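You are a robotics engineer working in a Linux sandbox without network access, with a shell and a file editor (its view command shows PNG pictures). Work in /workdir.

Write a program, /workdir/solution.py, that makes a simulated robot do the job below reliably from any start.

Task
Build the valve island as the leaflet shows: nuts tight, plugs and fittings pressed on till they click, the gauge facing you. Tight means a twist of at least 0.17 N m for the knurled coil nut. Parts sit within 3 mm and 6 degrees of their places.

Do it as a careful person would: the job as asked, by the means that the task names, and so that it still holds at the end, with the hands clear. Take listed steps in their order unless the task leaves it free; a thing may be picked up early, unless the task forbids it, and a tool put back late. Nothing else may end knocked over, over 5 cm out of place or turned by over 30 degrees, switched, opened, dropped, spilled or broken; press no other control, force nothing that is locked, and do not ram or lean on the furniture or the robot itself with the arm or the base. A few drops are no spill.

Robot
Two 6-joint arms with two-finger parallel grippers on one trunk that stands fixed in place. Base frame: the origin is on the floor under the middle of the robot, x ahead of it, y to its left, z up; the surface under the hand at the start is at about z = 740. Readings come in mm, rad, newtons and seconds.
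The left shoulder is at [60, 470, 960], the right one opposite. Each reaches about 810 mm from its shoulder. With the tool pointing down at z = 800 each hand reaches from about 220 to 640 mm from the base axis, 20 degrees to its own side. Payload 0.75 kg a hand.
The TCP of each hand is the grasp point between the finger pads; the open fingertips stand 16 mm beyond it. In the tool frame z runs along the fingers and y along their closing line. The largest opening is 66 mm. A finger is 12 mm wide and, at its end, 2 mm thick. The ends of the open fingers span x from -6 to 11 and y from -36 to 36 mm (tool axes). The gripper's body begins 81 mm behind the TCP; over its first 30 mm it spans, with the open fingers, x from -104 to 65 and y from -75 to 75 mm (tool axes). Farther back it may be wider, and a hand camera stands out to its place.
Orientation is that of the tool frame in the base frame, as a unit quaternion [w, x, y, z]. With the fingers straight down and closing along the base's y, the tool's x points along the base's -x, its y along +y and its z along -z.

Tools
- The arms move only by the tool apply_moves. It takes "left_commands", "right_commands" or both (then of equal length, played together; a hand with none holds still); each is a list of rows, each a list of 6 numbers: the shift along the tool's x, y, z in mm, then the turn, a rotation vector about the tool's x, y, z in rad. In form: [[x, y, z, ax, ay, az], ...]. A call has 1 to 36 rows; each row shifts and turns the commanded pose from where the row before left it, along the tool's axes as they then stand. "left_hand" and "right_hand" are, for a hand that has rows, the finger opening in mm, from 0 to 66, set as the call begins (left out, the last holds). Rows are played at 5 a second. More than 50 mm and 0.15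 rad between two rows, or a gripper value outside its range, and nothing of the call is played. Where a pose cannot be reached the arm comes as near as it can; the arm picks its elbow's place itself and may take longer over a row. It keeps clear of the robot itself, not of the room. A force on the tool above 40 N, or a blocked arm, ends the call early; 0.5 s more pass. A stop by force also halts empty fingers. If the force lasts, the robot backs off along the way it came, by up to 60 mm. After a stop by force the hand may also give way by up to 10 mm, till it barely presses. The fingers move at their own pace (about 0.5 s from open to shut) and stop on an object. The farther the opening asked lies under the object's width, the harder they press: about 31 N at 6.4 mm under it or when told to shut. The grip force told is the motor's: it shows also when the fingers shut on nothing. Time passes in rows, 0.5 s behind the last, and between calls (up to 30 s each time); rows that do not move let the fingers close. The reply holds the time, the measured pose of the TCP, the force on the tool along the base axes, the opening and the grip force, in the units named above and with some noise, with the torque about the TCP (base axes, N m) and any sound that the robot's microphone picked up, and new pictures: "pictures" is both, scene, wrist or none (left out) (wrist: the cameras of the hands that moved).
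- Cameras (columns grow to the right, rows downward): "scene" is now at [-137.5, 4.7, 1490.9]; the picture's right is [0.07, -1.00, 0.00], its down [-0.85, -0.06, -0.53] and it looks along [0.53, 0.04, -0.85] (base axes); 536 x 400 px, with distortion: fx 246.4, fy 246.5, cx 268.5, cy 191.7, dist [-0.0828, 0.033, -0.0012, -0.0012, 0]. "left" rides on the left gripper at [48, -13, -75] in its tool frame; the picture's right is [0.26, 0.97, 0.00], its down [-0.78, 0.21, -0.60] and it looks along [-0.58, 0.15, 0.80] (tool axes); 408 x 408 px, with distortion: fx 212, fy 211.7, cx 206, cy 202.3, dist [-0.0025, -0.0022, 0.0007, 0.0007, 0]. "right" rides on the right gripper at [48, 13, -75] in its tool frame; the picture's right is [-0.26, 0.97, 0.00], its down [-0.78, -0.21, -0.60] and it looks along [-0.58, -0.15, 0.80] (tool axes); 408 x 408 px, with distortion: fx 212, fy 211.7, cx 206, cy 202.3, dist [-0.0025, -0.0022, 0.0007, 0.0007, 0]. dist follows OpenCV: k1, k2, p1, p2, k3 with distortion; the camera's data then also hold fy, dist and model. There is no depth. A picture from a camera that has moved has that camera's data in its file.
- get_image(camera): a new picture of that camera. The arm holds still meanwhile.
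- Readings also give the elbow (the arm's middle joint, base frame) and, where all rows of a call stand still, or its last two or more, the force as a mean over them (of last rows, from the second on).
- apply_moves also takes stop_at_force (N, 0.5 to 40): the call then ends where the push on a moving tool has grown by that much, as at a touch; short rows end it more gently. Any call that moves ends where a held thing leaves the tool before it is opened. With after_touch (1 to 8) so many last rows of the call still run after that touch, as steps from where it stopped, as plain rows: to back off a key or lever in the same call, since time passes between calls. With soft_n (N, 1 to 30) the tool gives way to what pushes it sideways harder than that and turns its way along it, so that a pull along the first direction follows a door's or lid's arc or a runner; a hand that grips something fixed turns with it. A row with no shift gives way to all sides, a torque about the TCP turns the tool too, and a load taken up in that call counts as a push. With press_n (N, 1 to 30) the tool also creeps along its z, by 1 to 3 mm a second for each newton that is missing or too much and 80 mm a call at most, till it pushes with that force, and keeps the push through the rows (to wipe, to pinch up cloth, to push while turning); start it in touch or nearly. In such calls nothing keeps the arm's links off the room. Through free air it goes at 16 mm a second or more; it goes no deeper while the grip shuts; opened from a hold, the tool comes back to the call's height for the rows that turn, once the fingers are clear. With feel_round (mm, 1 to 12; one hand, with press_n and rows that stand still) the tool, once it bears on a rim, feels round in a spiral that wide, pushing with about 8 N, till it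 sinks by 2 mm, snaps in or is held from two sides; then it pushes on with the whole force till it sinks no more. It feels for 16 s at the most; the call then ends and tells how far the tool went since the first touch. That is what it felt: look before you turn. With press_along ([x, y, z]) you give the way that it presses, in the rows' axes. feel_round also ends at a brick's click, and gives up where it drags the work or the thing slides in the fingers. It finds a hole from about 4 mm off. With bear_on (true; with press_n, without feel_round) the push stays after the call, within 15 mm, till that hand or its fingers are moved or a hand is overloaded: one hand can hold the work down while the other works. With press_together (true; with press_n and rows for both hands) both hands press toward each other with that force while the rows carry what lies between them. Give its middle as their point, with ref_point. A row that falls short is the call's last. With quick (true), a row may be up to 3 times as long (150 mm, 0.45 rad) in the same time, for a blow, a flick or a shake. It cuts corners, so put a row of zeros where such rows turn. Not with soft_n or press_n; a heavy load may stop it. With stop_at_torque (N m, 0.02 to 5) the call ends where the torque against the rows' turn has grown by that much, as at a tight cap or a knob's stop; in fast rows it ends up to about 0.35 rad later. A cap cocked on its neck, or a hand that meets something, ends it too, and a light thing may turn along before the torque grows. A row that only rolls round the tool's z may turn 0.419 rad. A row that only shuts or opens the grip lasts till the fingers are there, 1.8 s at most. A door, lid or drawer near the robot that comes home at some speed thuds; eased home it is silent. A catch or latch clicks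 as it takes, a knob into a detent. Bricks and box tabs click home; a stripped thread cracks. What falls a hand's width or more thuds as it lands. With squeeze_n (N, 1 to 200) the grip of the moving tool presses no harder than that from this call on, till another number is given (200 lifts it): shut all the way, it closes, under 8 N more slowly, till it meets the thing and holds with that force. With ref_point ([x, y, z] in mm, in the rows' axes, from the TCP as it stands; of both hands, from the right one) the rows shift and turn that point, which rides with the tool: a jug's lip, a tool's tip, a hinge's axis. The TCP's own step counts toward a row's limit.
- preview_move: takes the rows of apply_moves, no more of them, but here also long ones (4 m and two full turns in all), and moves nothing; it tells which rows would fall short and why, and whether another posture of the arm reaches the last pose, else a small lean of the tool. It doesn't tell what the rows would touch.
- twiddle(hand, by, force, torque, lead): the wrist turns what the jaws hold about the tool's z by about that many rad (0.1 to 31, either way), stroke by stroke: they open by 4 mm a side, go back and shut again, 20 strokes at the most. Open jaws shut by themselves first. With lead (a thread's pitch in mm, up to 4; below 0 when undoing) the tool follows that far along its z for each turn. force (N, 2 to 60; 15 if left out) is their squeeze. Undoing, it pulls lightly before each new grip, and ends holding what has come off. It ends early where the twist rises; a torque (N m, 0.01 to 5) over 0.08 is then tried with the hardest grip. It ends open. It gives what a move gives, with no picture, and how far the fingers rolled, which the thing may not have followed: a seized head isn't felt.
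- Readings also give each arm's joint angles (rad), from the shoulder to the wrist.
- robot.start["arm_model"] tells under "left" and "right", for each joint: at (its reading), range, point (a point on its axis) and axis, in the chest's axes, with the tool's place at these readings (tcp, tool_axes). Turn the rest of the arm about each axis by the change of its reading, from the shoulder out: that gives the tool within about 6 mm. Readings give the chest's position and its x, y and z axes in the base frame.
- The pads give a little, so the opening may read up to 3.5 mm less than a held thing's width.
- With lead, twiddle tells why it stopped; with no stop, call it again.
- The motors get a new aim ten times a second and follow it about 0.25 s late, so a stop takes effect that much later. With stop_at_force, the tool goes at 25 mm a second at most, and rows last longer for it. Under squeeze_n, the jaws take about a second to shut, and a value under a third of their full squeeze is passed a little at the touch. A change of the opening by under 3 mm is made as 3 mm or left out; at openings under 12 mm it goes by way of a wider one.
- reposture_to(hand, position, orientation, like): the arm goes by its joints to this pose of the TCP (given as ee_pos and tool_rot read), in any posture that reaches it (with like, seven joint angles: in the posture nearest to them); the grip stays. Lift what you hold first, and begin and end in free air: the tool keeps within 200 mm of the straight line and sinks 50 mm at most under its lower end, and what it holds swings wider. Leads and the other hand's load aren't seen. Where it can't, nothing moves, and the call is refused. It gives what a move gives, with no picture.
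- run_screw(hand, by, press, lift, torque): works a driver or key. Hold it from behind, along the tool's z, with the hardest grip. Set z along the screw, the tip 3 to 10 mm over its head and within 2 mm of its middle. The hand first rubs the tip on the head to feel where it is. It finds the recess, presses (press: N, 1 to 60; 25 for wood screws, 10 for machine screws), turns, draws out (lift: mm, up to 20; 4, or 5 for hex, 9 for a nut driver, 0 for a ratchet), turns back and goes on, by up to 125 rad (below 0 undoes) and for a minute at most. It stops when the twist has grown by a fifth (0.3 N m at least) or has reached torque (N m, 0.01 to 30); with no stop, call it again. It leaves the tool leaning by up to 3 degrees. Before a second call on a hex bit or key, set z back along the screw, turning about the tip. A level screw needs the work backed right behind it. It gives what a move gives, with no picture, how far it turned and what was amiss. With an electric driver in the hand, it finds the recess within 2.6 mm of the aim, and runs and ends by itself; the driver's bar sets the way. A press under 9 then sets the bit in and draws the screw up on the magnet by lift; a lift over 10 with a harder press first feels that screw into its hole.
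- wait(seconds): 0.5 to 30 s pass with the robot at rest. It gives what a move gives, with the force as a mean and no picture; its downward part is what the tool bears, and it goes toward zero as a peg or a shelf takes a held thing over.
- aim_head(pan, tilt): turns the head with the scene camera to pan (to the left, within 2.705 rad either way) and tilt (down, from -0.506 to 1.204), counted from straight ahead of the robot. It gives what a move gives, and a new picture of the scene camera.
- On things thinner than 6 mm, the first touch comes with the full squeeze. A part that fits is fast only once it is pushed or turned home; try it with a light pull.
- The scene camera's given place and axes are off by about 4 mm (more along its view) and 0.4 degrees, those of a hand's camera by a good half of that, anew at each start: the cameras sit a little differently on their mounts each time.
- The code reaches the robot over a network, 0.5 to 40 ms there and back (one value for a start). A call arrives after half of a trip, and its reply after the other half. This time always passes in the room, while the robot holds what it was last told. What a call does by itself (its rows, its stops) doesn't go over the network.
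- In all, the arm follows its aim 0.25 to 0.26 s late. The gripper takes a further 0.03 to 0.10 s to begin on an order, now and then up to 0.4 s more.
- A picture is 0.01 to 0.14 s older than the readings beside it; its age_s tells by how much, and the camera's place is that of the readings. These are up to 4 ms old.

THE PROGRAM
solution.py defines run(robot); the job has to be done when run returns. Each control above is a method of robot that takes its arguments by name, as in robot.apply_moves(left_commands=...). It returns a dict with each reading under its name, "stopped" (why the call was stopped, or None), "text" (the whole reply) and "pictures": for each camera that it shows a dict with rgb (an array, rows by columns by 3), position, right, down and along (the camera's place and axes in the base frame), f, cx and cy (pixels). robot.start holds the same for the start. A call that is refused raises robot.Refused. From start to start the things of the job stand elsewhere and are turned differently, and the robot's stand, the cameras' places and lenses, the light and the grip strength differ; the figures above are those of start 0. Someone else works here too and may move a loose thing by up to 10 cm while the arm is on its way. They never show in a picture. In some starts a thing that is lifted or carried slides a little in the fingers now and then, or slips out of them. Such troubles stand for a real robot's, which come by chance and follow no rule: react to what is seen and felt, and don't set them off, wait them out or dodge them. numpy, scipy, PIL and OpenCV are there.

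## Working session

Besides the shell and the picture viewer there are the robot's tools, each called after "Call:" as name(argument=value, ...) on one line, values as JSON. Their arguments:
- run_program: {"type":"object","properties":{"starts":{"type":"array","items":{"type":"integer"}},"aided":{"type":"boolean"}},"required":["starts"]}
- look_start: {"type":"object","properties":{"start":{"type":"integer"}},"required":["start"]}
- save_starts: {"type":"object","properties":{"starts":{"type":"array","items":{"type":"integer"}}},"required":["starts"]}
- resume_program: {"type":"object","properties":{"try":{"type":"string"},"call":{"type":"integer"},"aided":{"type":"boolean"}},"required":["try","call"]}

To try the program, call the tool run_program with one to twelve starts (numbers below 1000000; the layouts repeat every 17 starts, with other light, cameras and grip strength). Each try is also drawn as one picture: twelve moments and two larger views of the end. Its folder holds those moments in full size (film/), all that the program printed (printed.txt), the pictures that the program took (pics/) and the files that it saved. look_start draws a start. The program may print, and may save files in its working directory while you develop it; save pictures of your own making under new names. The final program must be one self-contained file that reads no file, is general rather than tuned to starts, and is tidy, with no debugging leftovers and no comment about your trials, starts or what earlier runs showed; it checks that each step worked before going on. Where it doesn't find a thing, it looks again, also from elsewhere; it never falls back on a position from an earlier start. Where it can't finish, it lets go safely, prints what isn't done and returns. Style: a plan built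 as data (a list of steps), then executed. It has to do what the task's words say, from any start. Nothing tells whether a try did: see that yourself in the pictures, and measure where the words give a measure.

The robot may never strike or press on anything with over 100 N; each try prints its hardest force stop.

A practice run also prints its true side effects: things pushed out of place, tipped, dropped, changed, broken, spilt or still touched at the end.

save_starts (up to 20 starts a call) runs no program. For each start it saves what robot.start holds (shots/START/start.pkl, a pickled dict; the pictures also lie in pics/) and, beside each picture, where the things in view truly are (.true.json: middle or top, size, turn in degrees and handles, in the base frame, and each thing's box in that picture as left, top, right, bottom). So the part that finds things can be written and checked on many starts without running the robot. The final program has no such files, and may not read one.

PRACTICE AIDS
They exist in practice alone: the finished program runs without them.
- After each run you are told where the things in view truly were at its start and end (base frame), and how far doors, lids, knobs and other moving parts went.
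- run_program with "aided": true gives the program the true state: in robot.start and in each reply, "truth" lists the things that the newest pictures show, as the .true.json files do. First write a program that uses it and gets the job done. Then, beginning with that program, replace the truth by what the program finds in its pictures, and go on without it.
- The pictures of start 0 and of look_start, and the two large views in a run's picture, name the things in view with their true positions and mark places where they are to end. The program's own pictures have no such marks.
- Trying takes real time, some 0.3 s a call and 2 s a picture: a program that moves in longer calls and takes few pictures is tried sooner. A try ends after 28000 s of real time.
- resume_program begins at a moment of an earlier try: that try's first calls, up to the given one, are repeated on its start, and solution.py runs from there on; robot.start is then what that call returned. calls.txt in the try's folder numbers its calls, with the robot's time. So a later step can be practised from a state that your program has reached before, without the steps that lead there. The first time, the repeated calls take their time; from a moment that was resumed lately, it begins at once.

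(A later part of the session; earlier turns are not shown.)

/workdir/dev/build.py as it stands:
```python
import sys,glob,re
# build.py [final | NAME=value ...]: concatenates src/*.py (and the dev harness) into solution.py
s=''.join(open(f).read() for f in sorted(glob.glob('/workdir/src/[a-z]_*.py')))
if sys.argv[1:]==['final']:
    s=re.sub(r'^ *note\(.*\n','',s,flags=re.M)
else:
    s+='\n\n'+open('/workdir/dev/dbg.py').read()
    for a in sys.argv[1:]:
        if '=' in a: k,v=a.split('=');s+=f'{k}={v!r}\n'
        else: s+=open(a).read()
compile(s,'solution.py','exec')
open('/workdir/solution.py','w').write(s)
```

```bash
cd /workdir && python dev/build.py && wc -l src/*.py solution.py && cat src/a_geom.py src/b_parts.py
```

```text
   217 src/a_geom.py
   130 src/b_parts.py
   249 src/c_view.py
   241 src/d_arm.py
   201 src/e_bench.py
   255 src/f_plan.py
   514 src/g_skills.py
    35 src/h_run.py
  1918 solution.py
  3760 total
import contextlib
import copy
import functools
import itertools
import math
import re
from collections import namedtuple

import cv2
import numpy as np
from scipy.spatial import ConvexHull
from scipy.spatial.transform import Rotation

# ---------------------------------------------------------------- frames

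X, Y, Z = np.eye(3)


def dot(a, b):
    return np.einsum("...i,...i", a, b)


def norm(v):
    return np.sqrt(dot(v, v))


def unit(v):
    return v / np.maximum(norm(v), 1e-12)[..., None]


def rot(vector):
    """Rotation matrix of a rotation vector in radians."""
    return Rotation.from_rotvec(vector).as_matrix()


def rotvec(matrix):
    return Rotation.from_matrix(matrix).as_rotvec()


def frame(position=(0, 0, 0), rotation=None):
    T = np.eye(4)
    T[:3, 3] = position
    if rotation is not None:
        T[:3, :3] = rotation
    return T


def shift(x=0.0, y=0.0, z=0.0):
    return frame((x, y, z))


def hinge(axis, angle):
    """Turn about the x, y or z axis (0, 1, 2) by an angle in radians."""
    T = np.eye(4)
    i, j = (axis + 1) % 3, (axis + 2) % 3
    T[i, i] = T[j, j] = math.cos(angle)
    T[j, i] = math.sin(angle)
    T[i, j] = -T[j, i]
    return T


def turn(axis, degrees):
    return hinge(int(axis.argmax()), math.radians(degrees))


def inv(T):
    return frame(-T[:3, :3].T @ T[:3, 3], T[:3, :3].T)


def apply(T, points):
    return np.asarray(points, float) @ T[:3, :3].T + T[:3, 3]


def twist(T):
    """Shift (mm) and rotation vector (rad) of a frame, as six numbers."""
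    return np.r_[T[:3, 3], rotvec(T[:3, :3])]


def untwist(six):
    return frame(six[:3], rot(six[3:]))


def gap(A, B):
    """Distance (mm) and angle (degrees) between two frames."""
    cos = (np.trace(A[:3, :3].T @ B[:3, :3]) - 1) / 2
    return norm(A[:3, 3] - B[:3, 3]), np.degrees(np.arccos(np.clip(cos, -1, 1)))


def blend(A, B, share):
    """The frame part of the way from A to B."""
    return A @ untwist(share * twist(inv(A) @ B))


def heading(T):
    """Direction of a frame's x axis seen from above, in degrees."""
    return np.degrees(np.arctan2(T[1, 0], T[0, 0]))


def slant(T):
    """Angle of a frame's z axis from the vertical, in degrees."""
    return np.degrees(np.arccos(np.clip(T[2, 2], -1, 1)))


def about(pivot, motion, T):
    """A frame after a motion that is given along the axes of a pivot."""
    return pivot @ motion @ inv(pivot) @ T


def ease(share):
    return (1 - np.cos(np.pi * np.clip(share, 0, 1))) / 2


# ---------------------------------------------------------------- shapes

class Solid:
    """A convex piece: bounding planes, and points along its sharp edges."""

    def __init__(self, corners, colour, points, tangents, barrel=None):
        planes = ConvexHull(corners).equations
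        planes = planes[np.unique(planes.round(4) + 0.0, axis=0, return_index=True)[1]]
        self.normals, self.offsets = planes[:, :3], -planes[:, 3]
        self.centre = (corners.min(0) + corners.max(0)) / 2
        self.radius = norm(corners - self.centre).max()
        self.corners, self.colour = corners, np.array(colour, float)
        self.points, self.tangents, self.barrel = points, tangents, barrel

    def moved(self, T):
        twin, R = copy.copy(self), T[:3, :3]
        twin.centre, twin.corners, twin.points = (apply(T, p) for p in (self.centre, self.corners, self.points))
        twin.normals, twin.tangents = self.normals @ R.T, self.tangents @ R.T
        twin.offsets = self.offsets + twin.normals @ T[:3, 3]
        twin.barrel = self.barrel and (*apply(T, self.barrel[:2]), *self.barrel[2:])
        return twin

    def outline(self, eye):
        """Edge points and their tangents, with a barrel's contour as seen from the eye."""
        if self.barrel is None:
            return self.points, self.tangents
        start, end, r0, r1 = self.barrel
        axis = unit(end - start)
        toward = eye - start - axis * ((eye - start) @ axis)
        distance = norm(toward)
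        level = r0 + (r1 - r0) * ((eye - start) @ axis) / norm(end - start)
        cos = np.clip(level / max(distance, 1e-6), -1, 1)
        toward = unit(toward)
        sides = [cos * toward + s * np.sqrt(1 - cos * cos) * np.cross(axis, toward) for s in (1, -1)]
        points, tangents = along_lines([(start + r0 * n, end + r1 * n) for n in sides])
        return np.vstack([self.points, points]), np.vstack([self.tangents, tangents])


def along_lines(lines, spacing=1.5):
    points, tangents = [np.zeros((0, 3))], [np.zeros((0, 3))]
    for a, b in lines:
        count = int(norm(b - a) / spacing + 0.37)
        points.append(a + np.outer((np.arange(count) + 0.5) / max(count, 1), b - a))
        tangents.append(np.tile(unit(b - a), (count, 1)))
    return np.vstack(points), np.vstack(tangents)


def box(x0, x1, y0, y1, z0, z1, colour, spacing=1.5):
    corners = np.array([(x, y, z) for x in (x0, x1) for y in (y0, y1) for z in (z0, z1)], float)
    thin = [bit for bit, size in ((4, x1 - x0), (2, y1 - y0), (1, z1 - z0)) if abs(size) < 0.5]
    lines = [(corners[i], corners[i | bit]) for bit in (1, 2, 4) for i in range(8)
             if not i & bit and all(i & t for t in thin)]
    return Solid(corners, colour, *along_lines(lines, spacing))


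def rod(start, end, radius, colour, end_radius=None, rims=(0, 1)):
    start, end = np.array(start, float), np.array(end, float)
    radii = (radius, radius if end_radius is None else end_radius)
    axis = unit(end - start)
    u = unit(np.cross(axis, X if abs(axis[0]) < 0.9 else Y))

    def ring(count):
        angles = np.arange(count) * 2 * np.pi / count
        return np.outer(np.cos(angles), u) + np.outer(np.sin(angles), np.cross(axis, u))

    corners = np.vstack([start + radii[0] * ring(20), end + radii[1] * ring(20)])
    spokes = ring(int(np.clip(radius * 4.2 + 0.37, 12, 60)))
    if norm(end - start) < 0.5:
        rims = (1,)
    points = np.vstack([np.zeros((0, 3))] + [(start, end)[i] + radii[i] * spokes for i in rims])
    return Solid(corners, colour, points, np.tile(np.cross(axis, spokes), (len(rims), 1)), (start, end) + radii)


def post(x, y, z0, z1, radius, colour, **more):
    return rod((x, y, z0), (x, y, z1), radius, colour, **more)


def lump(corners, colour, lines=()):
    corners = np.array(corners, float)
    return Solid(corners, colour, *along_lines([(corners[i], corners[j]) for i, j in lines]))


def cast(bodies, eye, rays):
    """First hit of unit rays on (shape, pose) bodies: distance, number of the solid (-1 for
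    none) and surface normal."""
    depth, struck = np.full(len(rays), 1e4), np.full(len(rays), -1)
    normal = np.tile(Z, (len(rays), 1))
    solids = [(solid, pose) for shape, pose in bodies for solid in shape]
    if not solids:
        return depth, struck, normal
    rays = np.ascontiguousarray(rays.T, np.float32)
    centres = np.vstack([apply(pose, [solid.centre for solid in shape]) for shape, pose in bodies]) - eye
    beyond = (centres ** 2).sum(1) - np.array([solid.radius for solid, _ in solids]) ** 2
    close = np.float32(centres) @ rays > np.where(beyond > 0, np.sqrt(np.abs(beyond)), -1e4)[:, None]
    for number in np.flatnonzero(close.any(1)):
        solid, pose = solids[number]
        near, normals = np.flatnonzero(close[number]), solid.normals @ pose[:3, :3].T
        slope = np.float32(normals) @ rays[:, near] + 1e-12
        reach = np.float32(solid.offsets + normals @ (pose[:3, 3] - eye))[:, None] / slope
        entering = np.where(slope < 0, reach, -np.inf)
        enter, leave = entering.max(0), np.where(slope > 0, reach, np.inf).min(0)
        hit = (enter < leave) & (enter > 0) & (enter < depth[near])
        depth[near[hit]], struck[near[hit]] = enter[hit], number
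        normal[near[hit]] = normals[entering[:, hit].argmax(0)]
    return depth, struck, normal


# ---------------------------------------------------------------- the things of the job
# Each shape stands as it will on the island: x away from the robot, y to the left, z up.

TABLE = 740.0
BLACK, DARK, HOLE, GREY = (42, 42, 42), (62, 62, 63), (5, 5, 5), (162, 162, 165)
STEEL, ALUMINIUM, BRASS, BRONZE = (150, 150, 150), (185, 184, 183), (182, 155, 84), (160, 103, 48)
WOOD, WHITE, ORANGE, RING = (220, 155, 92), (220, 218, 215), (250, 160, 70), (70, 135, 215)
MAT = (160, 180, 167)
TINTS = {"blue": (80, 122, 195), "green": (88, 160, 112), "red": (213, 93, 85)}

STATIONS = {"blue": 55.0, "green": 0.0, "red": -55.0}
PORTS = {"rear left": (22, 105), "front left": (-22, 105), "rear right": (26, -105), "front right": (-26, -105)}
BLOCK_HOLES = [(x, y, 7) for x in (-28, 28) for y in (-35, 35)]
DECK, POST_X, TAB_X = 27.6, 14.0, -19.0
PORT_TOP, VALVE_TOP, LEDGE_TOP, COIL_TOP, POST_TOP = 11.6, 26.0, 37.2, 56.0, 67.3


def disc(x, y, z, radius, colour):
    return post(x, y, z - 0.1, z + 0.05, radius, colour)


def bore(x, height, radius):
    return post(x, 0, -0.05, height + 0.05, radius, HOLE)


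def manifold_shape():
    """The origin is in the middle of the deck."""
    shape = [box(-44.2, 44, -124.5, 124.5, -DECK, 0, ALUMINIUM, 2.5)]
    shape += [box(-11.6, 11.6, y - 11, y + 11, -DECK, 4.2 - DECK, ALUMINIUM) for y in (-135.6, 135.6)]
    for colour, y in STATIONS.items():
        shape += [box(-24.6, 30.8, y - 12.9, y + 12.9, -0.1, 0.1, DARK),
                  box(-30.8, -24.6, y - 12.9, y + 12.9, -0.1, 0.1, TINTS[colour]),
                  box(-44.3, -44.1, y - 21, y + 21, -23.6, -6.9, TINTS[colour]),
                  post(POST_X, y, 0, POST_TOP, 4.1, STEEL, rims=(1,)),
                  post(-18, y, 0, 27.9, 2.4, STEEL, rims=(1,))]
    for x, y in PORTS.values():
        shape += [post(x, y, 0, PORT_TOP - 2, 7.7, BRASS, rims=(0,)),
                  post(x, y, PORT_TOP - 2, PORT_TOP, 7.8, RING, rims=(1,)),
                  disc(x, y, PORT_TOP, 4.3, (70, 60, 40))]
    return shape


def valve_shape(colour):
    """The origin is at the foot of the large hole."""
    return [box(-46, 18, -13.9, 13.9, 0, 26, TINTS[colour]), bore(0, 26, 4.6), bore(-32, 26, 3),
            box(-46.1, -45.9, -12.2, 12.2, 14, 23.3, WHITE), rod((-45.9, 0, 7.4), (-46.2, 0, 7.4), 3.1, BRASS)]


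SHAPES = {
    "manifold": manifold_shape(),
    "block": [box(-49.8, 49.8, -64.8, 64.8, 0, 18.3, WOOD, 2.5)],
    "coil": [box(-15, 14.8, -13.9, 13.9, 0, 30.1, DARK), box(-45.9, -15, -13.8, 13.8, 0, 11.1, DARK),
             bore(0, 30.1, 4.5), box(-36.3, -29.7, -5.8, 5.8, 11.1, 18.2, BRASS)],
    "nut": [post(0, 0, 0.3, 11.7, 12, BRASS), post(0, 0, 11.7, 15.1, 11.3, BRASS, rims=(1,)), disc(0, 0, 0.3, 4.2, HOLE)],
    "plug": [box(-10.8, 11, -10.9, 10.9, 0, 27.5, GREY), rod((-10.8, 0, 18.1), (-17, 0, 18.1), 6.2, BLACK),
             rod((-17, 0, 18.1), (-20.4, 0, 18.1), 5.1, BLACK), post(0, 0, 27.5, 28.7, 2.2, ORANGE, rims=(1,))],
    "silencer": [post(0, 0, 17.1, 44.7, 7.8, BRONZE, end_radius=6.5), post(0, 0, 11, 17.1, 7.7, BRASS),
                 post(0, 0, 1, 11, 3.5, BRASS, rims=(0,))],
    "elbow": [post(0, 0, 11.2, 35, 7.25, DARK, rims=(0,)), rod((0, 0, 28.2), (0, -18.2, 28.2), 7.2, DARK, rims=(1,)),
              rod((0, -18.2, 28.2), (0, -20.6, 28.2), 6.7, RING, rims=(1,)), post(0, 0, 1, 11.2, 3.7, DARK, rims=(0,))],
    "gauge": [rod((9.4, 0, 42), (-9.7, 0, 42), 19.9, DARK), rod((-9.6, 0, 42), (-9.8, 0, 42), 18, WHITE),
              box(-5.8, 5.8, -5.8, 5.8, 11.3, 24, BRONZE), post(0, 0, 1, 11.3, 3.7, BRONZE, rims=(0,))],
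}
SHAPES.update({colour + " valve": valve_shape(colour) for colour in TINTS})

# How a part is handled. rests: the directions of its own that can point up when it lies loose.
# grips: (point, closing axis, width, drawback). mouth: how far above its seat it starts to engage.
# joint: how it goes home. round: whether its turn about z makes no difference.
Kind = namedtuple("Kind", "rests grips mouth joint round")
LAST_RESORT = 20


def askew(point, width):
    """Grips at an angle to a part's sides, which turn it square as the fingers close."""
    return [(point, turn(Z, a)[:3, 1], width + abs(a) / 3, LAST_RESORT + abs(a) / 2) for a in (-28, -14, 14, 28)]


KINDS = {
    "block": Kind((Z,), [], 0, None, False),
    "coil": Kind((Z, -X, Y, -Y, -Z),
                 [((-1, 0, 18), Y, 27.6, 0), ((-6, 0, 23), Y, 27.6, 0.6), ((0, 0, 22), X, 30, 3),
                  ((0, 0, 15), Z, 30, 0), *askew((-1, 0, 21), 27.6)], POST_TOP - VALVE_TOP, "slide", False),
    "nut": Kind((Z, X, -Z), [((0, 0, 8), Y, 23.5, 0)], POST_TOP - COIL_TOP, "thread", True),
    "plug": Kind((Z, -X, Y, -Y, -Z),
                 [((0, 0, 17), Y, 21.6, 0), ((0, 0, 14), Z, 28, 0), *askew((0, 0, 19), 21.6)], 6.5, "snap", False),
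    "silencer": Kind((X, -Z), [((0, 0, 30), Y, 14.4, 0)], 11, "snap", True),
    "elbow": Kind((X, -X), [((0, -7, 28), Y, 27.8, 0), ((0, -3, 28), X, 14.4, 2)], 11, "snap", False),
    "gauge": Kind((-X, X), [((0, 0, 42), X, 19, 0),
                            *(((0, 0, 42), turn(X, a)[:3, 1], 39.5, 0) for a in range(-24, 25, 8))], 11, "snap", False),
}
KINDS.update({colour + " valve": Kind(
    (Z, -X, X, Y, -Y, -Z),
    [((-5, 0, 17), Y, 27.8, 0), ((-5, 0, 21), Y, 27.8, 0.6), ((-15, 0, 19), Y, 27.8, 1.5),
     ((-32, 0, 20), Y, 27.8, 8), ((9, 0, 20), Y, 27.8, 4), ((-14, 0, 13), Z, 26, 0)],
    POST_TOP, "slide", False) for colour in TINTS})
FITTINGS = ("silencer", "elbow", "gauge")


@functools.lru_cache(maxsize=None)
def corners_of(kind):
    return np.vstack([solid.corners for solid in SHAPES[kind]])


def middle_of(kind):
    return (corners_of(kind).min(0) + corners_of(kind).max(0)) / 2


def resting(kind, up):
    """The pose of a thing that lies over the origin, with the given direction of its own pointing up."""
    tipped = frame(rotation=rot(np.cross(up, Z) * np.pi / 2 if up[2] > -1 else Y * np.pi))
    x, y, _ = apply(tipped, middle_of(kind))
    return shift(-x, -y, -apply(tipped, corners_of(kind))[:, 2].min()) @ tipped


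@functools.lru_cache(maxsize=200)
def finger_shape(opening):
    """Both fingers in the tool frame."""
    shape = []
    for side in (1, -1):
        def out(y):
            return side * (opening / 2 + y)

        blade = [(x, out(y), 16.2) for y in (-0.1, 1.7) for x in (8.4, -1.5)]
        blade += [(23, out(6.05), -50), (-24.6, out(6.05), -50), (22.1, out(28.7), -50), (-24.6, out(28.7), -50)]
        shape += [lump(blade, BLACK, [(0, 1), (1, 5), (2, 6)]),
                  rod((16.2, out(7), -49), (16.2, out(25.5), -49), 10.6, BLACK, rims=()),
                  lump(list(itertools.product((-20, 19), (out(7), out(25.7)), (-81, -50))), BLACK)]
    return shape
```

```bash
cd /workdir && cat src/c_view.py src/d_arm.py
```

```text
# ---------------------------------------------------------------- fitting models to pictures

def tone(colour):
    return np.log(np.asarray(colour) + 10.0)


def lightness(tones):
    return (tones[..., 0] + tones[..., 1] + tones[..., 2]) / 3


def chroma(tones):
    return tones - lightness(tones)[..., None]


def resembles(tones, colour):
    """Whether balanced tones could show a surface of this colour, lit or in shade, and not the mat."""
    off, apart = tones - tone(colour), tone(colour) - tone(MAT)
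    miss, dark = norm(chroma(off)), lightness(apart) < -0.8
    leeway = np.where(dark, 0.22, np.minimum(np.clip(0.6 * norm(chroma(apart)), 0.13, 0.3), norm(chroma(off + apart))))
    return (miss < leeway) & (lightness(off) > -0.85) & (lightness(off) < 0.55)


class View:
    """A picture, the pose of its camera, and the bodies that ride in front of it."""

    def __init__(self, picture, pose=None, hiding=()):
        self.hiding = list(hiding)
        self.rgb = picture["rgb"].astype(np.float32)
        self.soft = cv2.GaussianBlur(self.rgb, (0, 0), 0.7)
        self.focal = np.array([picture["f"], picture.get("fy", picture["f"])])
        self.centre = np.array([picture["cx"], picture["cy"]])
        self.dist = np.array(picture.get("dist", np.zeros(5)), float)
        self.pose = self.told_pose(picture) if pose is None else pose
        self.tones = self.plain = None

    @staticmethod
    def told_pose(picture):
        axes = np.array([picture["right"], picture["down"], picture["along"]]).T
        return frame(picture["position"], rot(rotvec(axes)))

    def project(self, points):
        x, y, depth = self.pose[:3, :3].T @ (np.reshape(points, (-1, 3)) - self.pose[:3, 3]).T
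        depth = np.maximum(depth, 1e-3)
        x, y = np.clip(x / depth, -2, 2), np.clip(y / depth, -2, 2)
        k1, k2, p1, p2, k3 = self.dist
        r2 = x * x + y * y
        gain = 1 + r2 * (k1 + r2 * (k2 + r2 * k3))
        gain += 2 * (p1 * y + p2 * x)
        u, v = (x * gain + p2 * r2) * self.focal[0] + self.centre[0], (y * gain + p1 * r2) * self.focal[1] + self.centre[1]
        return np.stack([u, v], -1).reshape(np.shape(points)[:-1] + (2,))

    def rays(self, pixels):
        plain = (np.reshape(pixels, (-1, 1, 2)) - self.centre) / self.focal
        plain = cv2.undistortPoints(plain, np.eye(3), self.dist).reshape(-1, 2)
        return unit(np.c_[plain, np.ones(len(plain))]) @ self.pose[:3, :3].T

    def inside(self, pixels, margin=4):
        height, width = self.rgb.shape[:2]
        u, v = pixels[..., 0], pixels[..., 1]
        return (u > margin) & (v > margin) & (u < width - 1 - margin) & (v < height - 1 - margin)

    def sample(self, pixels, image=None):
        pixels = pixels.astype(np.float32)
        return cv2.remap(self.soft if image is None else image, pixels[..., 0], pixels[..., 1],
                         cv2.INTER_LINEAR, borderMode=cv2.BORDER_REPLICATE)

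    def onto(self, pixels, height):
        """Where the pixels' rays meet a level plane."""
        rays, eye = self.rays(pixels), self.pose[:3, 3]
        return eye + rays * (height - eye[2]) / np.minimum(rays[:, 2:], -1e-3)

    def lattice(self, step):
        height, width = self.rgb.shape[:2]
        return np.stack(np.meshgrid(np.arange(0.0, width, step), np.arange(0.0, height, step)), -1)

    def covered(self, bodies):
        """Mask of the pixels on or next to the bodies."""
        pixels = self.lattice(3)
        hit = cast(bodies, self.pose[:3, 3], self.rays(pixels))[1].reshape(pixels.shape[:2]) >= 0
        mask = np.kron(hit, np.ones((3, 3), np.uint8))[:self.rgb.shape[0], :self.rgb.shape[1]]
        return cv2.dilate(mask, np.ones((7, 7)), anchor=(2, 2)) > 0

    def balance(self, shown):
        """Take the light's colour and the exposure out of the picture, given pixels that are mostly mat."""
        levels = np.log(cv2.GaussianBlur(self.rgb, (0, 0), 1.0) + 10)
        samples = self.sample(shown[None], levels)[0]
        mat = np.median(samples, 0)
        for width in (0.08, 0.04):
            alike = (norm(chroma(samples - mat)) < width) & (lightness(samples - mat) > -0.5)
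            mat = np.median(samples[alike], 0) if alike.any() else mat
        self.tones = (levels - mat + tone(MAT)).astype(np.float32)
        self.plain = ((norm(chroma(levels - mat)) < 0.045)
                      & (np.abs(lightness(levels - mat) + 0.1) < 0.45))

    def across(self, points, tangents):
        """Pixels of edge points, and the unit normals of the edges in the picture."""
        pixels = self.project(points)
        along = unit(self.project(points + 0.1 * tangents) - pixels)
        return pixels, along[..., ::-1] * (1, -1)


def visible_edges(view, shape, pose, others=()):
    """The shape's edge points that show cleanly: points and tangents in its own frame, the step
    of colour expected across each (zero where only shading makes it), and their indices."""
    eye = view.pose[:3, 3]
    outlines = [solid.outline(apply(inv(pose), eye)) for solid in shape]
    points, tangents = (np.vstack(part) for part in zip(*outlines))
    world = apply(pose, points)
    pixels, normals = view.across(world, tangents @ pose[:3, :3].T)
    index = np.flatnonzero(view.inside(pixels) & ((world - eye) @ view.pose[:3, 2] > 5))
    if not len(index):
        return points[:0], tangents[:0], points[:0], index
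    bodies = [(shape, pose), *others]
    rays = view.rays(pixels[index] + np.array([-2.2, -0.7, 0.7, 2.2, 0])[:, None, None] * normals[index])
    depth, struck, facing = (a.reshape(5, len(index), *a.shape[1:]) for a in cast(bodies, eye, rays))
    colour = np.array([solid.colour for body, _ in bodies for solid in body] + [MAT])[struck]
    own = struck == np.repeat(np.arange(len(shape)), [len(o[0]) for o in outlines])[index]
    distance = norm(world[index] - eye)

    def differ(i, j):
        return (norm(colour[i] - colour[j]) > 1) | (dot(facing[i], facing[j]) < 0.6)

    keep = (depth[4] > distance - 1) & own[1:3].any(0) & (own | (depth > distance - 4)).all(0)
    keep &= (differ(1, 2) | (np.abs(depth[1] - depth[2]) > 6)) & ~differ(0, 1) & ~differ(2, 3)
    shade = np.log(colour * (0.75 + 0.25 * np.clip(facing[..., 2:], 0, 1)) + 20)
    contrast = shade[2] - shade[1]
    sure = np.abs(lightness(contrast)) > 0.6
    tinted = norm(chroma(contrast)) > 0.25
    expected = np.where(sure[:, None], unit(contrast), np.where(tinted[:, None], unit(chroma(contrast)), 0))
    index = index[keep]
    return points[index], tangents[index], expected[keep], index


def edge_response(gradient, level, expected):
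    """How well a colour gradient agrees with the expected step, relative to the brightness."""
    return np.where(norm(expected) > 0, dot(gradient, expected), norm(gradient)) / (level + 25)


def find_edges(view, pixels, normals, expected, reach):
    """Offset (px) along each normal to the best edge within reach, and that edge's strength."""
    steps = np.arange(-reach - 1.5, reach + 1.6, 0.5)
    line = pixels[:, None] + steps[:, None] * normals[:, None]
    side = (normals[:, ::-1] * (1, -1))[:, None]
    profile = sum(view.sample(line + k * side) for k in (-1, 0, 1)) / 3
    gradient = profile[:, 4:] - profile[:, :-4]
    response = edge_response(gradient, profile.mean((1, 2))[:, None], expected[:, None])
    before, here, after = response[:, :-2], response[:, 1:-1], response[:, 2:]
    steps = steps[3:-3]
    peaks = np.where((here >= before) & (here > after) & (here > 0), here, 0)
    best = (np.sqrt(peaks) * np.exp(-0.5 * (steps / (0.8 * reach)) ** 2)).argmax(1)
    rows = np.arange(len(pixels))
    a, b, c = before[rows, best], here[rows, best], after[rows, best]
    fine = np.clip(0.5 * (a - c) / np.minimum(a - 2 * b + c, -1e-9), -0.5, 0.5)
    return steps[best] + 0.5 * fine, peaks[rows, best]


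class Fit:
    """A fitted pose, the share and number of edge points that agree with it, and what the
    picture alone tells about it (an information matrix along the pivot's axes)."""

    def __init__(self, pose, share=0.0, count=0, information=None):
        self.pose, self.share, self.count = pose, share, count
        self.information = np.zeros((6, 6)) if information is None else information


def fit(view, shape, pose, sigma, others=(), reaches=(6, 4, 3, 2, 2), pivot=None, prior=None):
    """Refine a shape's pose on the picture's edges. sigma is the doubt about the prior pose
    (mm, degrees) along the axes of pivot. The share of edge points that agree rates the result."""
    prior = pose if prior is None else prior
    pivot = prior if pivot is None else pivot
    sigma = np.r_[sigma[:3], np.radians(sigma[3:])]
    state = twist(inv(pivot) @ pose @ inv(prior) @ pivot)

    def placed(six):
        return about(pivot, untwist(six), prior)

    for number, reach in enumerate(reaches):
        pose = placed(state)
        if number % 2 == 0:
            points, tangents, expected, _ = visible_edges(view, shape, pose, others)
        if len(points) < 8:
            return Fit(pose)
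        pixels, normals = view.across(apply(pose, points), tangents @ pose[:3, :3].T)
        offset, strength = find_edges(view, pixels, normals, expected, reach)
        nudges = np.diag([1e-2] * 3 + [1e-4] * 3)
        slopes = np.stack([((view.project(apply(placed(state + d), points)) - pixels) * normals).sum(1) / d.max()
                           for d in nudges], 1)
        trust = np.clip((strength - 0.02) / 0.15, 0, 1)
        change = np.zeros(6)
        for width in np.geomspace(reach, max(0.2 * reach, 0.5), 6):
            weight = trust / (1 + ((offset - slopes @ change) / width) ** 2) ** 2 / (0.6 + 0.2 * reach) ** 2
            information = (slopes.T * weight) @ slopes
            change = np.linalg.solve(information + np.diag(sigma ** -2.0),
                                     (slopes.T * weight) @ offset - state / sigma ** 2)
        state = state + change
    agree = (np.abs(offset - slopes @ change) < 1.0) & (strength > 0.04)
    return Fit(placed(state), agree.mean(), int(agree.sum()), information)


def likeness(view, shape, pose, others=()):
    """The share of the shape's visible surface that has the right colour, the share of its outline's
    area that is visible, and that area in pixels."""
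    corners = view.project(apply(pose, np.vstack([solid.corners for solid in shape])))
    pixels = np.stack(np.meshgrid(*np.linspace(corners.min(0), corners.max(0), 24).T), -1).reshape(-1, 2)
    rays, eye = view.rays(pixels), view.pose[:3, 3]
    depth, struck, _ = cast([(shape, pose)], eye, rays)
    shown = (struck >= 0) & view.inside(pixels, 1) & (depth < cast(others, eye, rays)[0] + 1)
    if not shown.any():
        return 0.0, 0.0, 0.0
    colours = np.array([solid.colour for solid in shape])[struck[shown]]
    alike = resembles(view.sample(pixels[None, shown], view.tones)[0], colours)
    return alike.mean(), shown.sum() / (struck >= 0).sum(), shown.mean() * np.ptp(corners, axis=0).prod()


def sweep(view, shape, poses, moves, others=(), blur=1.5, keep=3):
    """Coarse search: every pose, shifted by every move; the best few that lie apart."""
    image = cv2.GaussianBlur(view.rgb, (0, 0), blur)
    slopes = [cv2.Sobel(image, cv2.CV_32F, *order) * blur / 4 for order in ((1, 0), (0, 1))]
    level = cv2.GaussianBlur(lightness(view.rgb), (0, 0), 3)
    found = []
    for pose in poses:
        points, tangents, expected, _ = visible_edges(view, shape, pose, others)
        if len(points) < 8:
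            continue
        every = slice(None, None, 1 + len(points) // 130)
        world = apply(pose, points[every])
        normals = np.float32(view.across(world, tangents[every] @ pose[:3, :3].T)[1])
        pixels = view.project(world + moves[:, None])
        du, dv = (view.sample(pixels, s) for s in slopes)
        brightness = view.sample(pixels, level)
        response = edge_response(du * normals[:, :1] + dv * normals[:, 1:], brightness, np.float32(expected[every]))
        stray = norm(dv * normals[:, :1] - du * normals[:, 1:]) / (brightness + 25)
        score = (np.tanh((response - stray) / 0.2) * view.inside(pixels)).sum(1) / (len(world) + 15)
        for i in np.argsort(-score)[:4 * keep]:
            found.append((score[i], shift(*moves[i]) @ pose))
    best = []
    for _, pose in sorted(found, key=lambda entry: -entry[0]):
        if all(norm(twist(inv(other) @ pose) * [1, 1, 1, 20, 20, 20]) > 5 for other in best):
            best.append(pose)
            if len(best) == keep:
                break
    return best


def grid(x, y, step, z=0.0):
    axes = [np.arange(-(r // step), r // step + 1) * step for r in (x, y, z)]
    return np.stack(np.meshgrid(*axes), -1).reshape(-1, 3).astype(float)


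# ---------------------------------------------------------------- the arms

PAD = np.array([3.4, 0, 13.0])  # where the fingers touch what they hold, in the tool frame


class Trouble(Exception):
    """A step did not go as planned."""


class Link:
    """The robot, its newest readings and the sounds heard."""

    def __init__(self, robot):
        self.robot, self.reading, self.sounds = robot, robot.start, []

    def call(self, tool, **arguments):
        try:
            reply = getattr(self.robot, tool)(**arguments)
        except self.robot.Refused as refusal:
            raise Trouble(f"the robot refused a move: {refusal}")
        if "left_ee_pos" in reply:
            self.reading = reply
        self.sounds += [line for line in reply.get("text", "").splitlines() if line.startswith("heard")]
        return reply

    def picture(self, camera):
        """A picture of the robot at rest."""
        self.call("wait", seconds=0.5)
        return self.call("get_image", camera=camera)["pictures"][camera]


class Arm:
    """One arm. Its pose is the true one: the readings, corrected by what its camera has seen."""

    UPPER, BEND, FORE, HAND = math.hypot(300, 59.55), math.atan2(59.55, 300), 300.0, 199.75
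    # The joints' working range: lowest, highest, and the distance from either at which strain sets in.
    RANGE = np.array([(-1.5, -0.9, 0.52, -2.3, 0.2, -2.9), (1.7, 1.22, 2.7, 2.3, 2.0, 2.9),
                      (0.2, 0.04, 0.1, 0.5, 0.2, 0.2)])
    PARKED, WORKING = np.array([0.35, 0, 1.8, 0, 1.0, 0]), np.array([0.7, 1.1, 0.8, 0, 0.6, 0])
    STIFFNESS = np.array([260, 260, 260, 115, 115, 115]) * 1000.0
    # Doubt about the joints' zeros, their flexing, the shoulder's place, the camera's mount, and
    # what is left over at any one pose.
    DOUBT = np.r_[0.03, 0.02, 0.02, 0.05, 0.04, 0.04, [0.01] * 3, 12, 12, 3, [3.0] * 3, [0.004] * 3,
                  [0.5] * 3, [0.003] * 3]

    def __init__(self, link, name):
        self.link, self.name = link, name
        self.side = 1 if name == "right" else -1
        self.shoulder = np.array([60, -470 * self.side, 960.0])
        self.told_mount = inv(self.read_pose()) @ View.told_pose(link.reading["pictures"][name])
        self.errors, self.covariance = np.zeros(len(self.DOUBT)), np.diag(self.DOUBT ** 2)
        self.aim, self.command, self.bearing = self.joints, self.joints, np.zeros(6)

    # -- kinematics

    def chain(self, q):
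        """The frames of shoulder, elbow, wrist and tool."""
        s = self.side
        shoulder = frame(self.shoulder) @ hinge(2, s * q[0]) @ hinge(1, q[1])
        elbow = shoulder @ shift(59.55, 0, 300) @ hinge(1, q[2])
        wrist = elbow @ shift(z=self.FORE) @ hinge(2, s * q[3]) @ hinge(1, q[4])
        return shoulder, elbow, wrist, wrist @ hinge(2, s * q[5]) @ shift(z=self.HAND)

    def forward(self, q):
        return self.chain(q)[3]

    def inverse(self, T):
        """Joint angles for a tool pose or an array of them; not numbers beyond the arm's length."""
        w = T[..., :3, 3] - self.HAND * T[..., :3, 2] - self.shoulder
        cos = (dot(w, w) - self.UPPER ** 2 - self.FORE ** 2) / (2 * self.UPPER * self.FORE)
        bend, waist = np.arccos(np.where(np.abs(cos) < 1, cos, np.nan)), np.arctan2(w[..., 1], w[..., 0])
        lift = (np.arctan2(np.hypot(w[..., 0], w[..., 1]), w[..., 2]) - self.BEND
                - np.arctan2(self.FORE * np.sin(bend), self.UPPER + self.FORE * cos))
        c, s = np.cos(waist)[..., None], np.sin(waist)[..., None]
        out, y = c * T[..., 0, :3] + s * T[..., 1, :3], c * T[..., 1, :3] - s * T[..., 0, :3]
        c, s = np.cos(lift + bend + self.BEND)[..., None], np.sin(lift + bend + self.BEND)[..., None]
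        x, z = c * out - s * T[..., 2, :3], s * out + c * T[..., 2, :3]
        return np.stack([self.side * waist, lift, bend + self.BEND, self.side * np.arctan2(y[..., 2], x[..., 2]),
                         np.arccos(np.clip(z[..., 2], -1, 1)), self.side * np.arctan2(z[..., 1], -z[..., 0])], -1)

    def bent(self, q, errors):
        """The true joint angles at these readings."""
        shoulder, elbow, wrist, tool = self.chain(q)
        true = q + errors[:6]
        for joint, f, flex in zip((1, 2, 4), (shoulder, elbow, wrist), errors[6:9]):
            true[joint] += flex * ((tool[0, 3] - f[0, 3]) * f[1, 1] - (tool[1, 3] - f[1, 3]) * f[0, 1]) / 500
        return true

    def true_pose(self, q, errors=None):
        errors = self.errors if errors is None else errors
        return frame(errors[9:12]) @ self.forward(self.bent(q, errors)) @ untwist(errors[18:24])

    def solve(self, T):
        """The readings at which the tool truly has this pose."""
        bare = frame(-self.errors[9:12]) @ T @ inv(untwist(self.errors[18:24]))
        q = true = self.inverse(bare)
        if np.isnan(true).any():
            raise Trouble(f"a pose is out of the {self.name} arm's reach")
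        for _ in range(2):
            q = q + true - self.bent(q, self.errors)
        return q

    def strain(self, tools):
        """A cost for each tool pose that grows toward the ends of the arm's working range."""
        q = self.inverse(frame(-self.errors[9:12]) @ tools) + self.WORKING - self.bent(self.WORKING, self.errors)
        spare = np.nan_to_num(np.minimum(q - self.RANGE[0], self.RANGE[1] - q) / self.RANGE[2], nan=-1.0)
        return np.where(spare.min(-1) > 0, 3 * np.exp(-np.abs(spare)).sum(-1), np.inf)

    def jacobian(self, q, point):
        """Motion of a point of the tool, and turn of the tool, for each joint's turn."""
        shoulder, elbow, wrist, tool = self.chain(q)
        axes = np.array([self.side * Z, shoulder[:3, 1], elbow[:3, 1], self.side * elbow[:3, 2], wrist[:3, 1],
                         self.side * wrist[:3, 2]])
        pivots = np.array([f[:3, 3] for f in (shoulder, shoulder, elbow, wrist, wrist, wrist)])
        return np.vstack([np.cross(axes, apply(tool, point) - pivots).T, axes.T])

    # -- readings

    def read(self, key):
        return np.array(self.link.reading[f"{self.name}_{key}"], float)

    def read_pose(self):
        w, x, y, z = self.read("tool_rot")
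        told = Rotation.from_quat([x, y, z, w]).as_matrix()
        reckoned = self.forward(np.delete(self.read("joint angles"), 2))[:3, :3]
        return frame(self.read("ee_pos"), told @ rot(0.6 * rotvec(told.T @ reckoned)))

    @property
    def joints(self):
        q = np.delete(self.read("joint angles"), 2)
        miss = self.read("ee_pos") - self.forward(q)[:3, 3]
        slopes = self.jacobian(q, np.zeros(3))[:3]
        return q + slopes.T @ np.linalg.solve(slopes @ slopes.T + 100 ** 2 * np.eye(3), miss)

    @property
    def pose(self):
        return self.true_pose(self.joints)

    @property
    def opening(self):
        return float(self.read("gripper_width"))

    # -- the camera, and calibration by it

    def mount(self, errors=None):
        return self.told_mount @ untwist((self.errors if errors is None else errors)[12:18])

    def fingers(self):
        return finger_shape(round(self.opening, 1)), self.pose

    def view(self, picture=None):
        picture = self.link.picture(self.name) if picture is None else picture
        return View(picture, self.pose @ self.mount(), [self.fingers()])

    def forget_local_error(self):
        self.errors[18:], self.covariance[18:], self.covariance[:, 18:] = 0, 0, 0
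        self.covariance[18:, 18:] = np.diag(self.DOUBT[18:] ** 2)

    def learn(self, miss_at, information):
        """Kalman update. miss_at gives, for a set of errors, the miss that a picture has measured."""
        nudges = np.diag(self.DOUBT * 1e-3)
        errors = self.errors
        for _ in range(2):
            miss = miss_at(errors)
            slopes = np.stack([(miss_at(errors + d) - miss) / d.max() for d in nudges], 1)
            noise = np.linalg.inv(information + np.diag([1e-4] * 3 + [1.0] * 3))
            gain = self.covariance @ slopes.T @ np.linalg.inv(slopes @ self.covariance @ slopes.T + noise)
            errors = self.errors - gain @ (miss + slopes @ (self.errors - errors))
        self.errors, self.covariance = errors, self.covariance - gain @ slopes @ self.covariance

    def calibrate_mount(self, view):
        """Find where the camera sits, from the outline of the open fingers."""
        shape, tool = self.fingers()
        seen = fit(view, shape, tool, (3, 3, 3, 0.25, 0.25, 0.25), reaches=(12, 10, 8, 6, 4, 3, 2, 2))
        if seen.share > 0.6:
            in_camera = inv(view.pose) @ seen.pose
            self.learn(lambda e: twist(inv(self.mount(e) @ in_camera)), seen.information / 4)
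        return seen.share > 0.6

    # -- motion

    def play(self, commands, opening=None, **options):
        """Send joint commands as rows. Returns False if they were ended by the torque asked for."""
        rows, last = [], self.command
        for q in commands:
            span = twist(inv(self.forward(last)) @ self.forward(q))
            count = math.ceil(max(norm(span[:3]) / 42, norm(span[3:]) / 0.145,
                                  np.abs(q - last).max() / 0.35, 1e-9))
            poses = [self.forward(last + (q - last) * k / count) for k in range(count + 1)]
            rows += [twist(inv(a) @ b).tolist() for a, b in zip(poses, poses[1:])]
            last = q
        if opening is not None:
            options[self.name + "_hand"] = float(opening)
        for first in range(0, len(rows), 36):
            reply = self.link.call("apply_moves", **{self.name + "_commands": rows[first:first + 36]}, **options)
            if reply["stopped"]:
                self.aim, self.command, self.bearing = self.joints, self.joints, np.zeros(6)
                if "stop_at_torque" in options and "torque" in reply["stopped"]:
                    return False
                raise Trouble(f"the {self.name} arm was stopped: {reply['stopped']}")
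        self.command = last
        return True

    def anchor(self):
        """Make the commanded pose a known one, without moving; for free air only."""
        self.aim, self.bearing = self.joints, np.zeros(6)
        q = self.lead(self.aim)
        tool = self.forward(q)
        x, y, z, w = Rotation.from_matrix(tool[:3, :3]).as_quat()
        self.link.call("reposture_to", hand=self.name, position=tool[:3, 3].tolist(), orientation=[w, x, y, z],
                       like=np.insert(q, 2, 0).tolist())
        self.command = q

    def lead(self, q):
        """The command that brings the soft joints to q, against their sag and their friction."""
        lever = self.jacobian(q, (0, 0, -120))[2] / -500
        lever[1] += 0.3 * math.sin(q[1] + self.BEND)
        sag = lever * (0, 17, 17, 37, 40, 0)
        friction = np.array([4.8, 2 + 9.3 * lever[1], 7, 3, 1.8, 5.3])
        return q + (self.bearing * friction - sag) / 1000

    def follow(self, path, push=0.0, **options):
        """Go through these joint angles, pushing down with so many newtons."""
        commands = []
        for q in path:
            self.bearing = np.clip(self.bearing + (q - self.aim) / 0.002, -1, 1)
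            commands.append(self.lead(q) - push * self.jacobian(q, PAD)[2] / self.STIFFNESS)
            self.aim = q
        return self.play(commands, **options)

    def go(self, goal, step=12.0, **options):
        """Go straight to a pose, and come to rest there."""
        start = self.pose
        distance, angle = gap(start, goal)
        count = math.ceil(max(distance / step, 3 * angle / step, 1e-9))
        self.follow([self.solve(blend(start, goal, k / count)) for k in (*range(1, count + 1), count)], **options)

    def grip(self, opening):
        self.play([self.command] * 2, opening)
```

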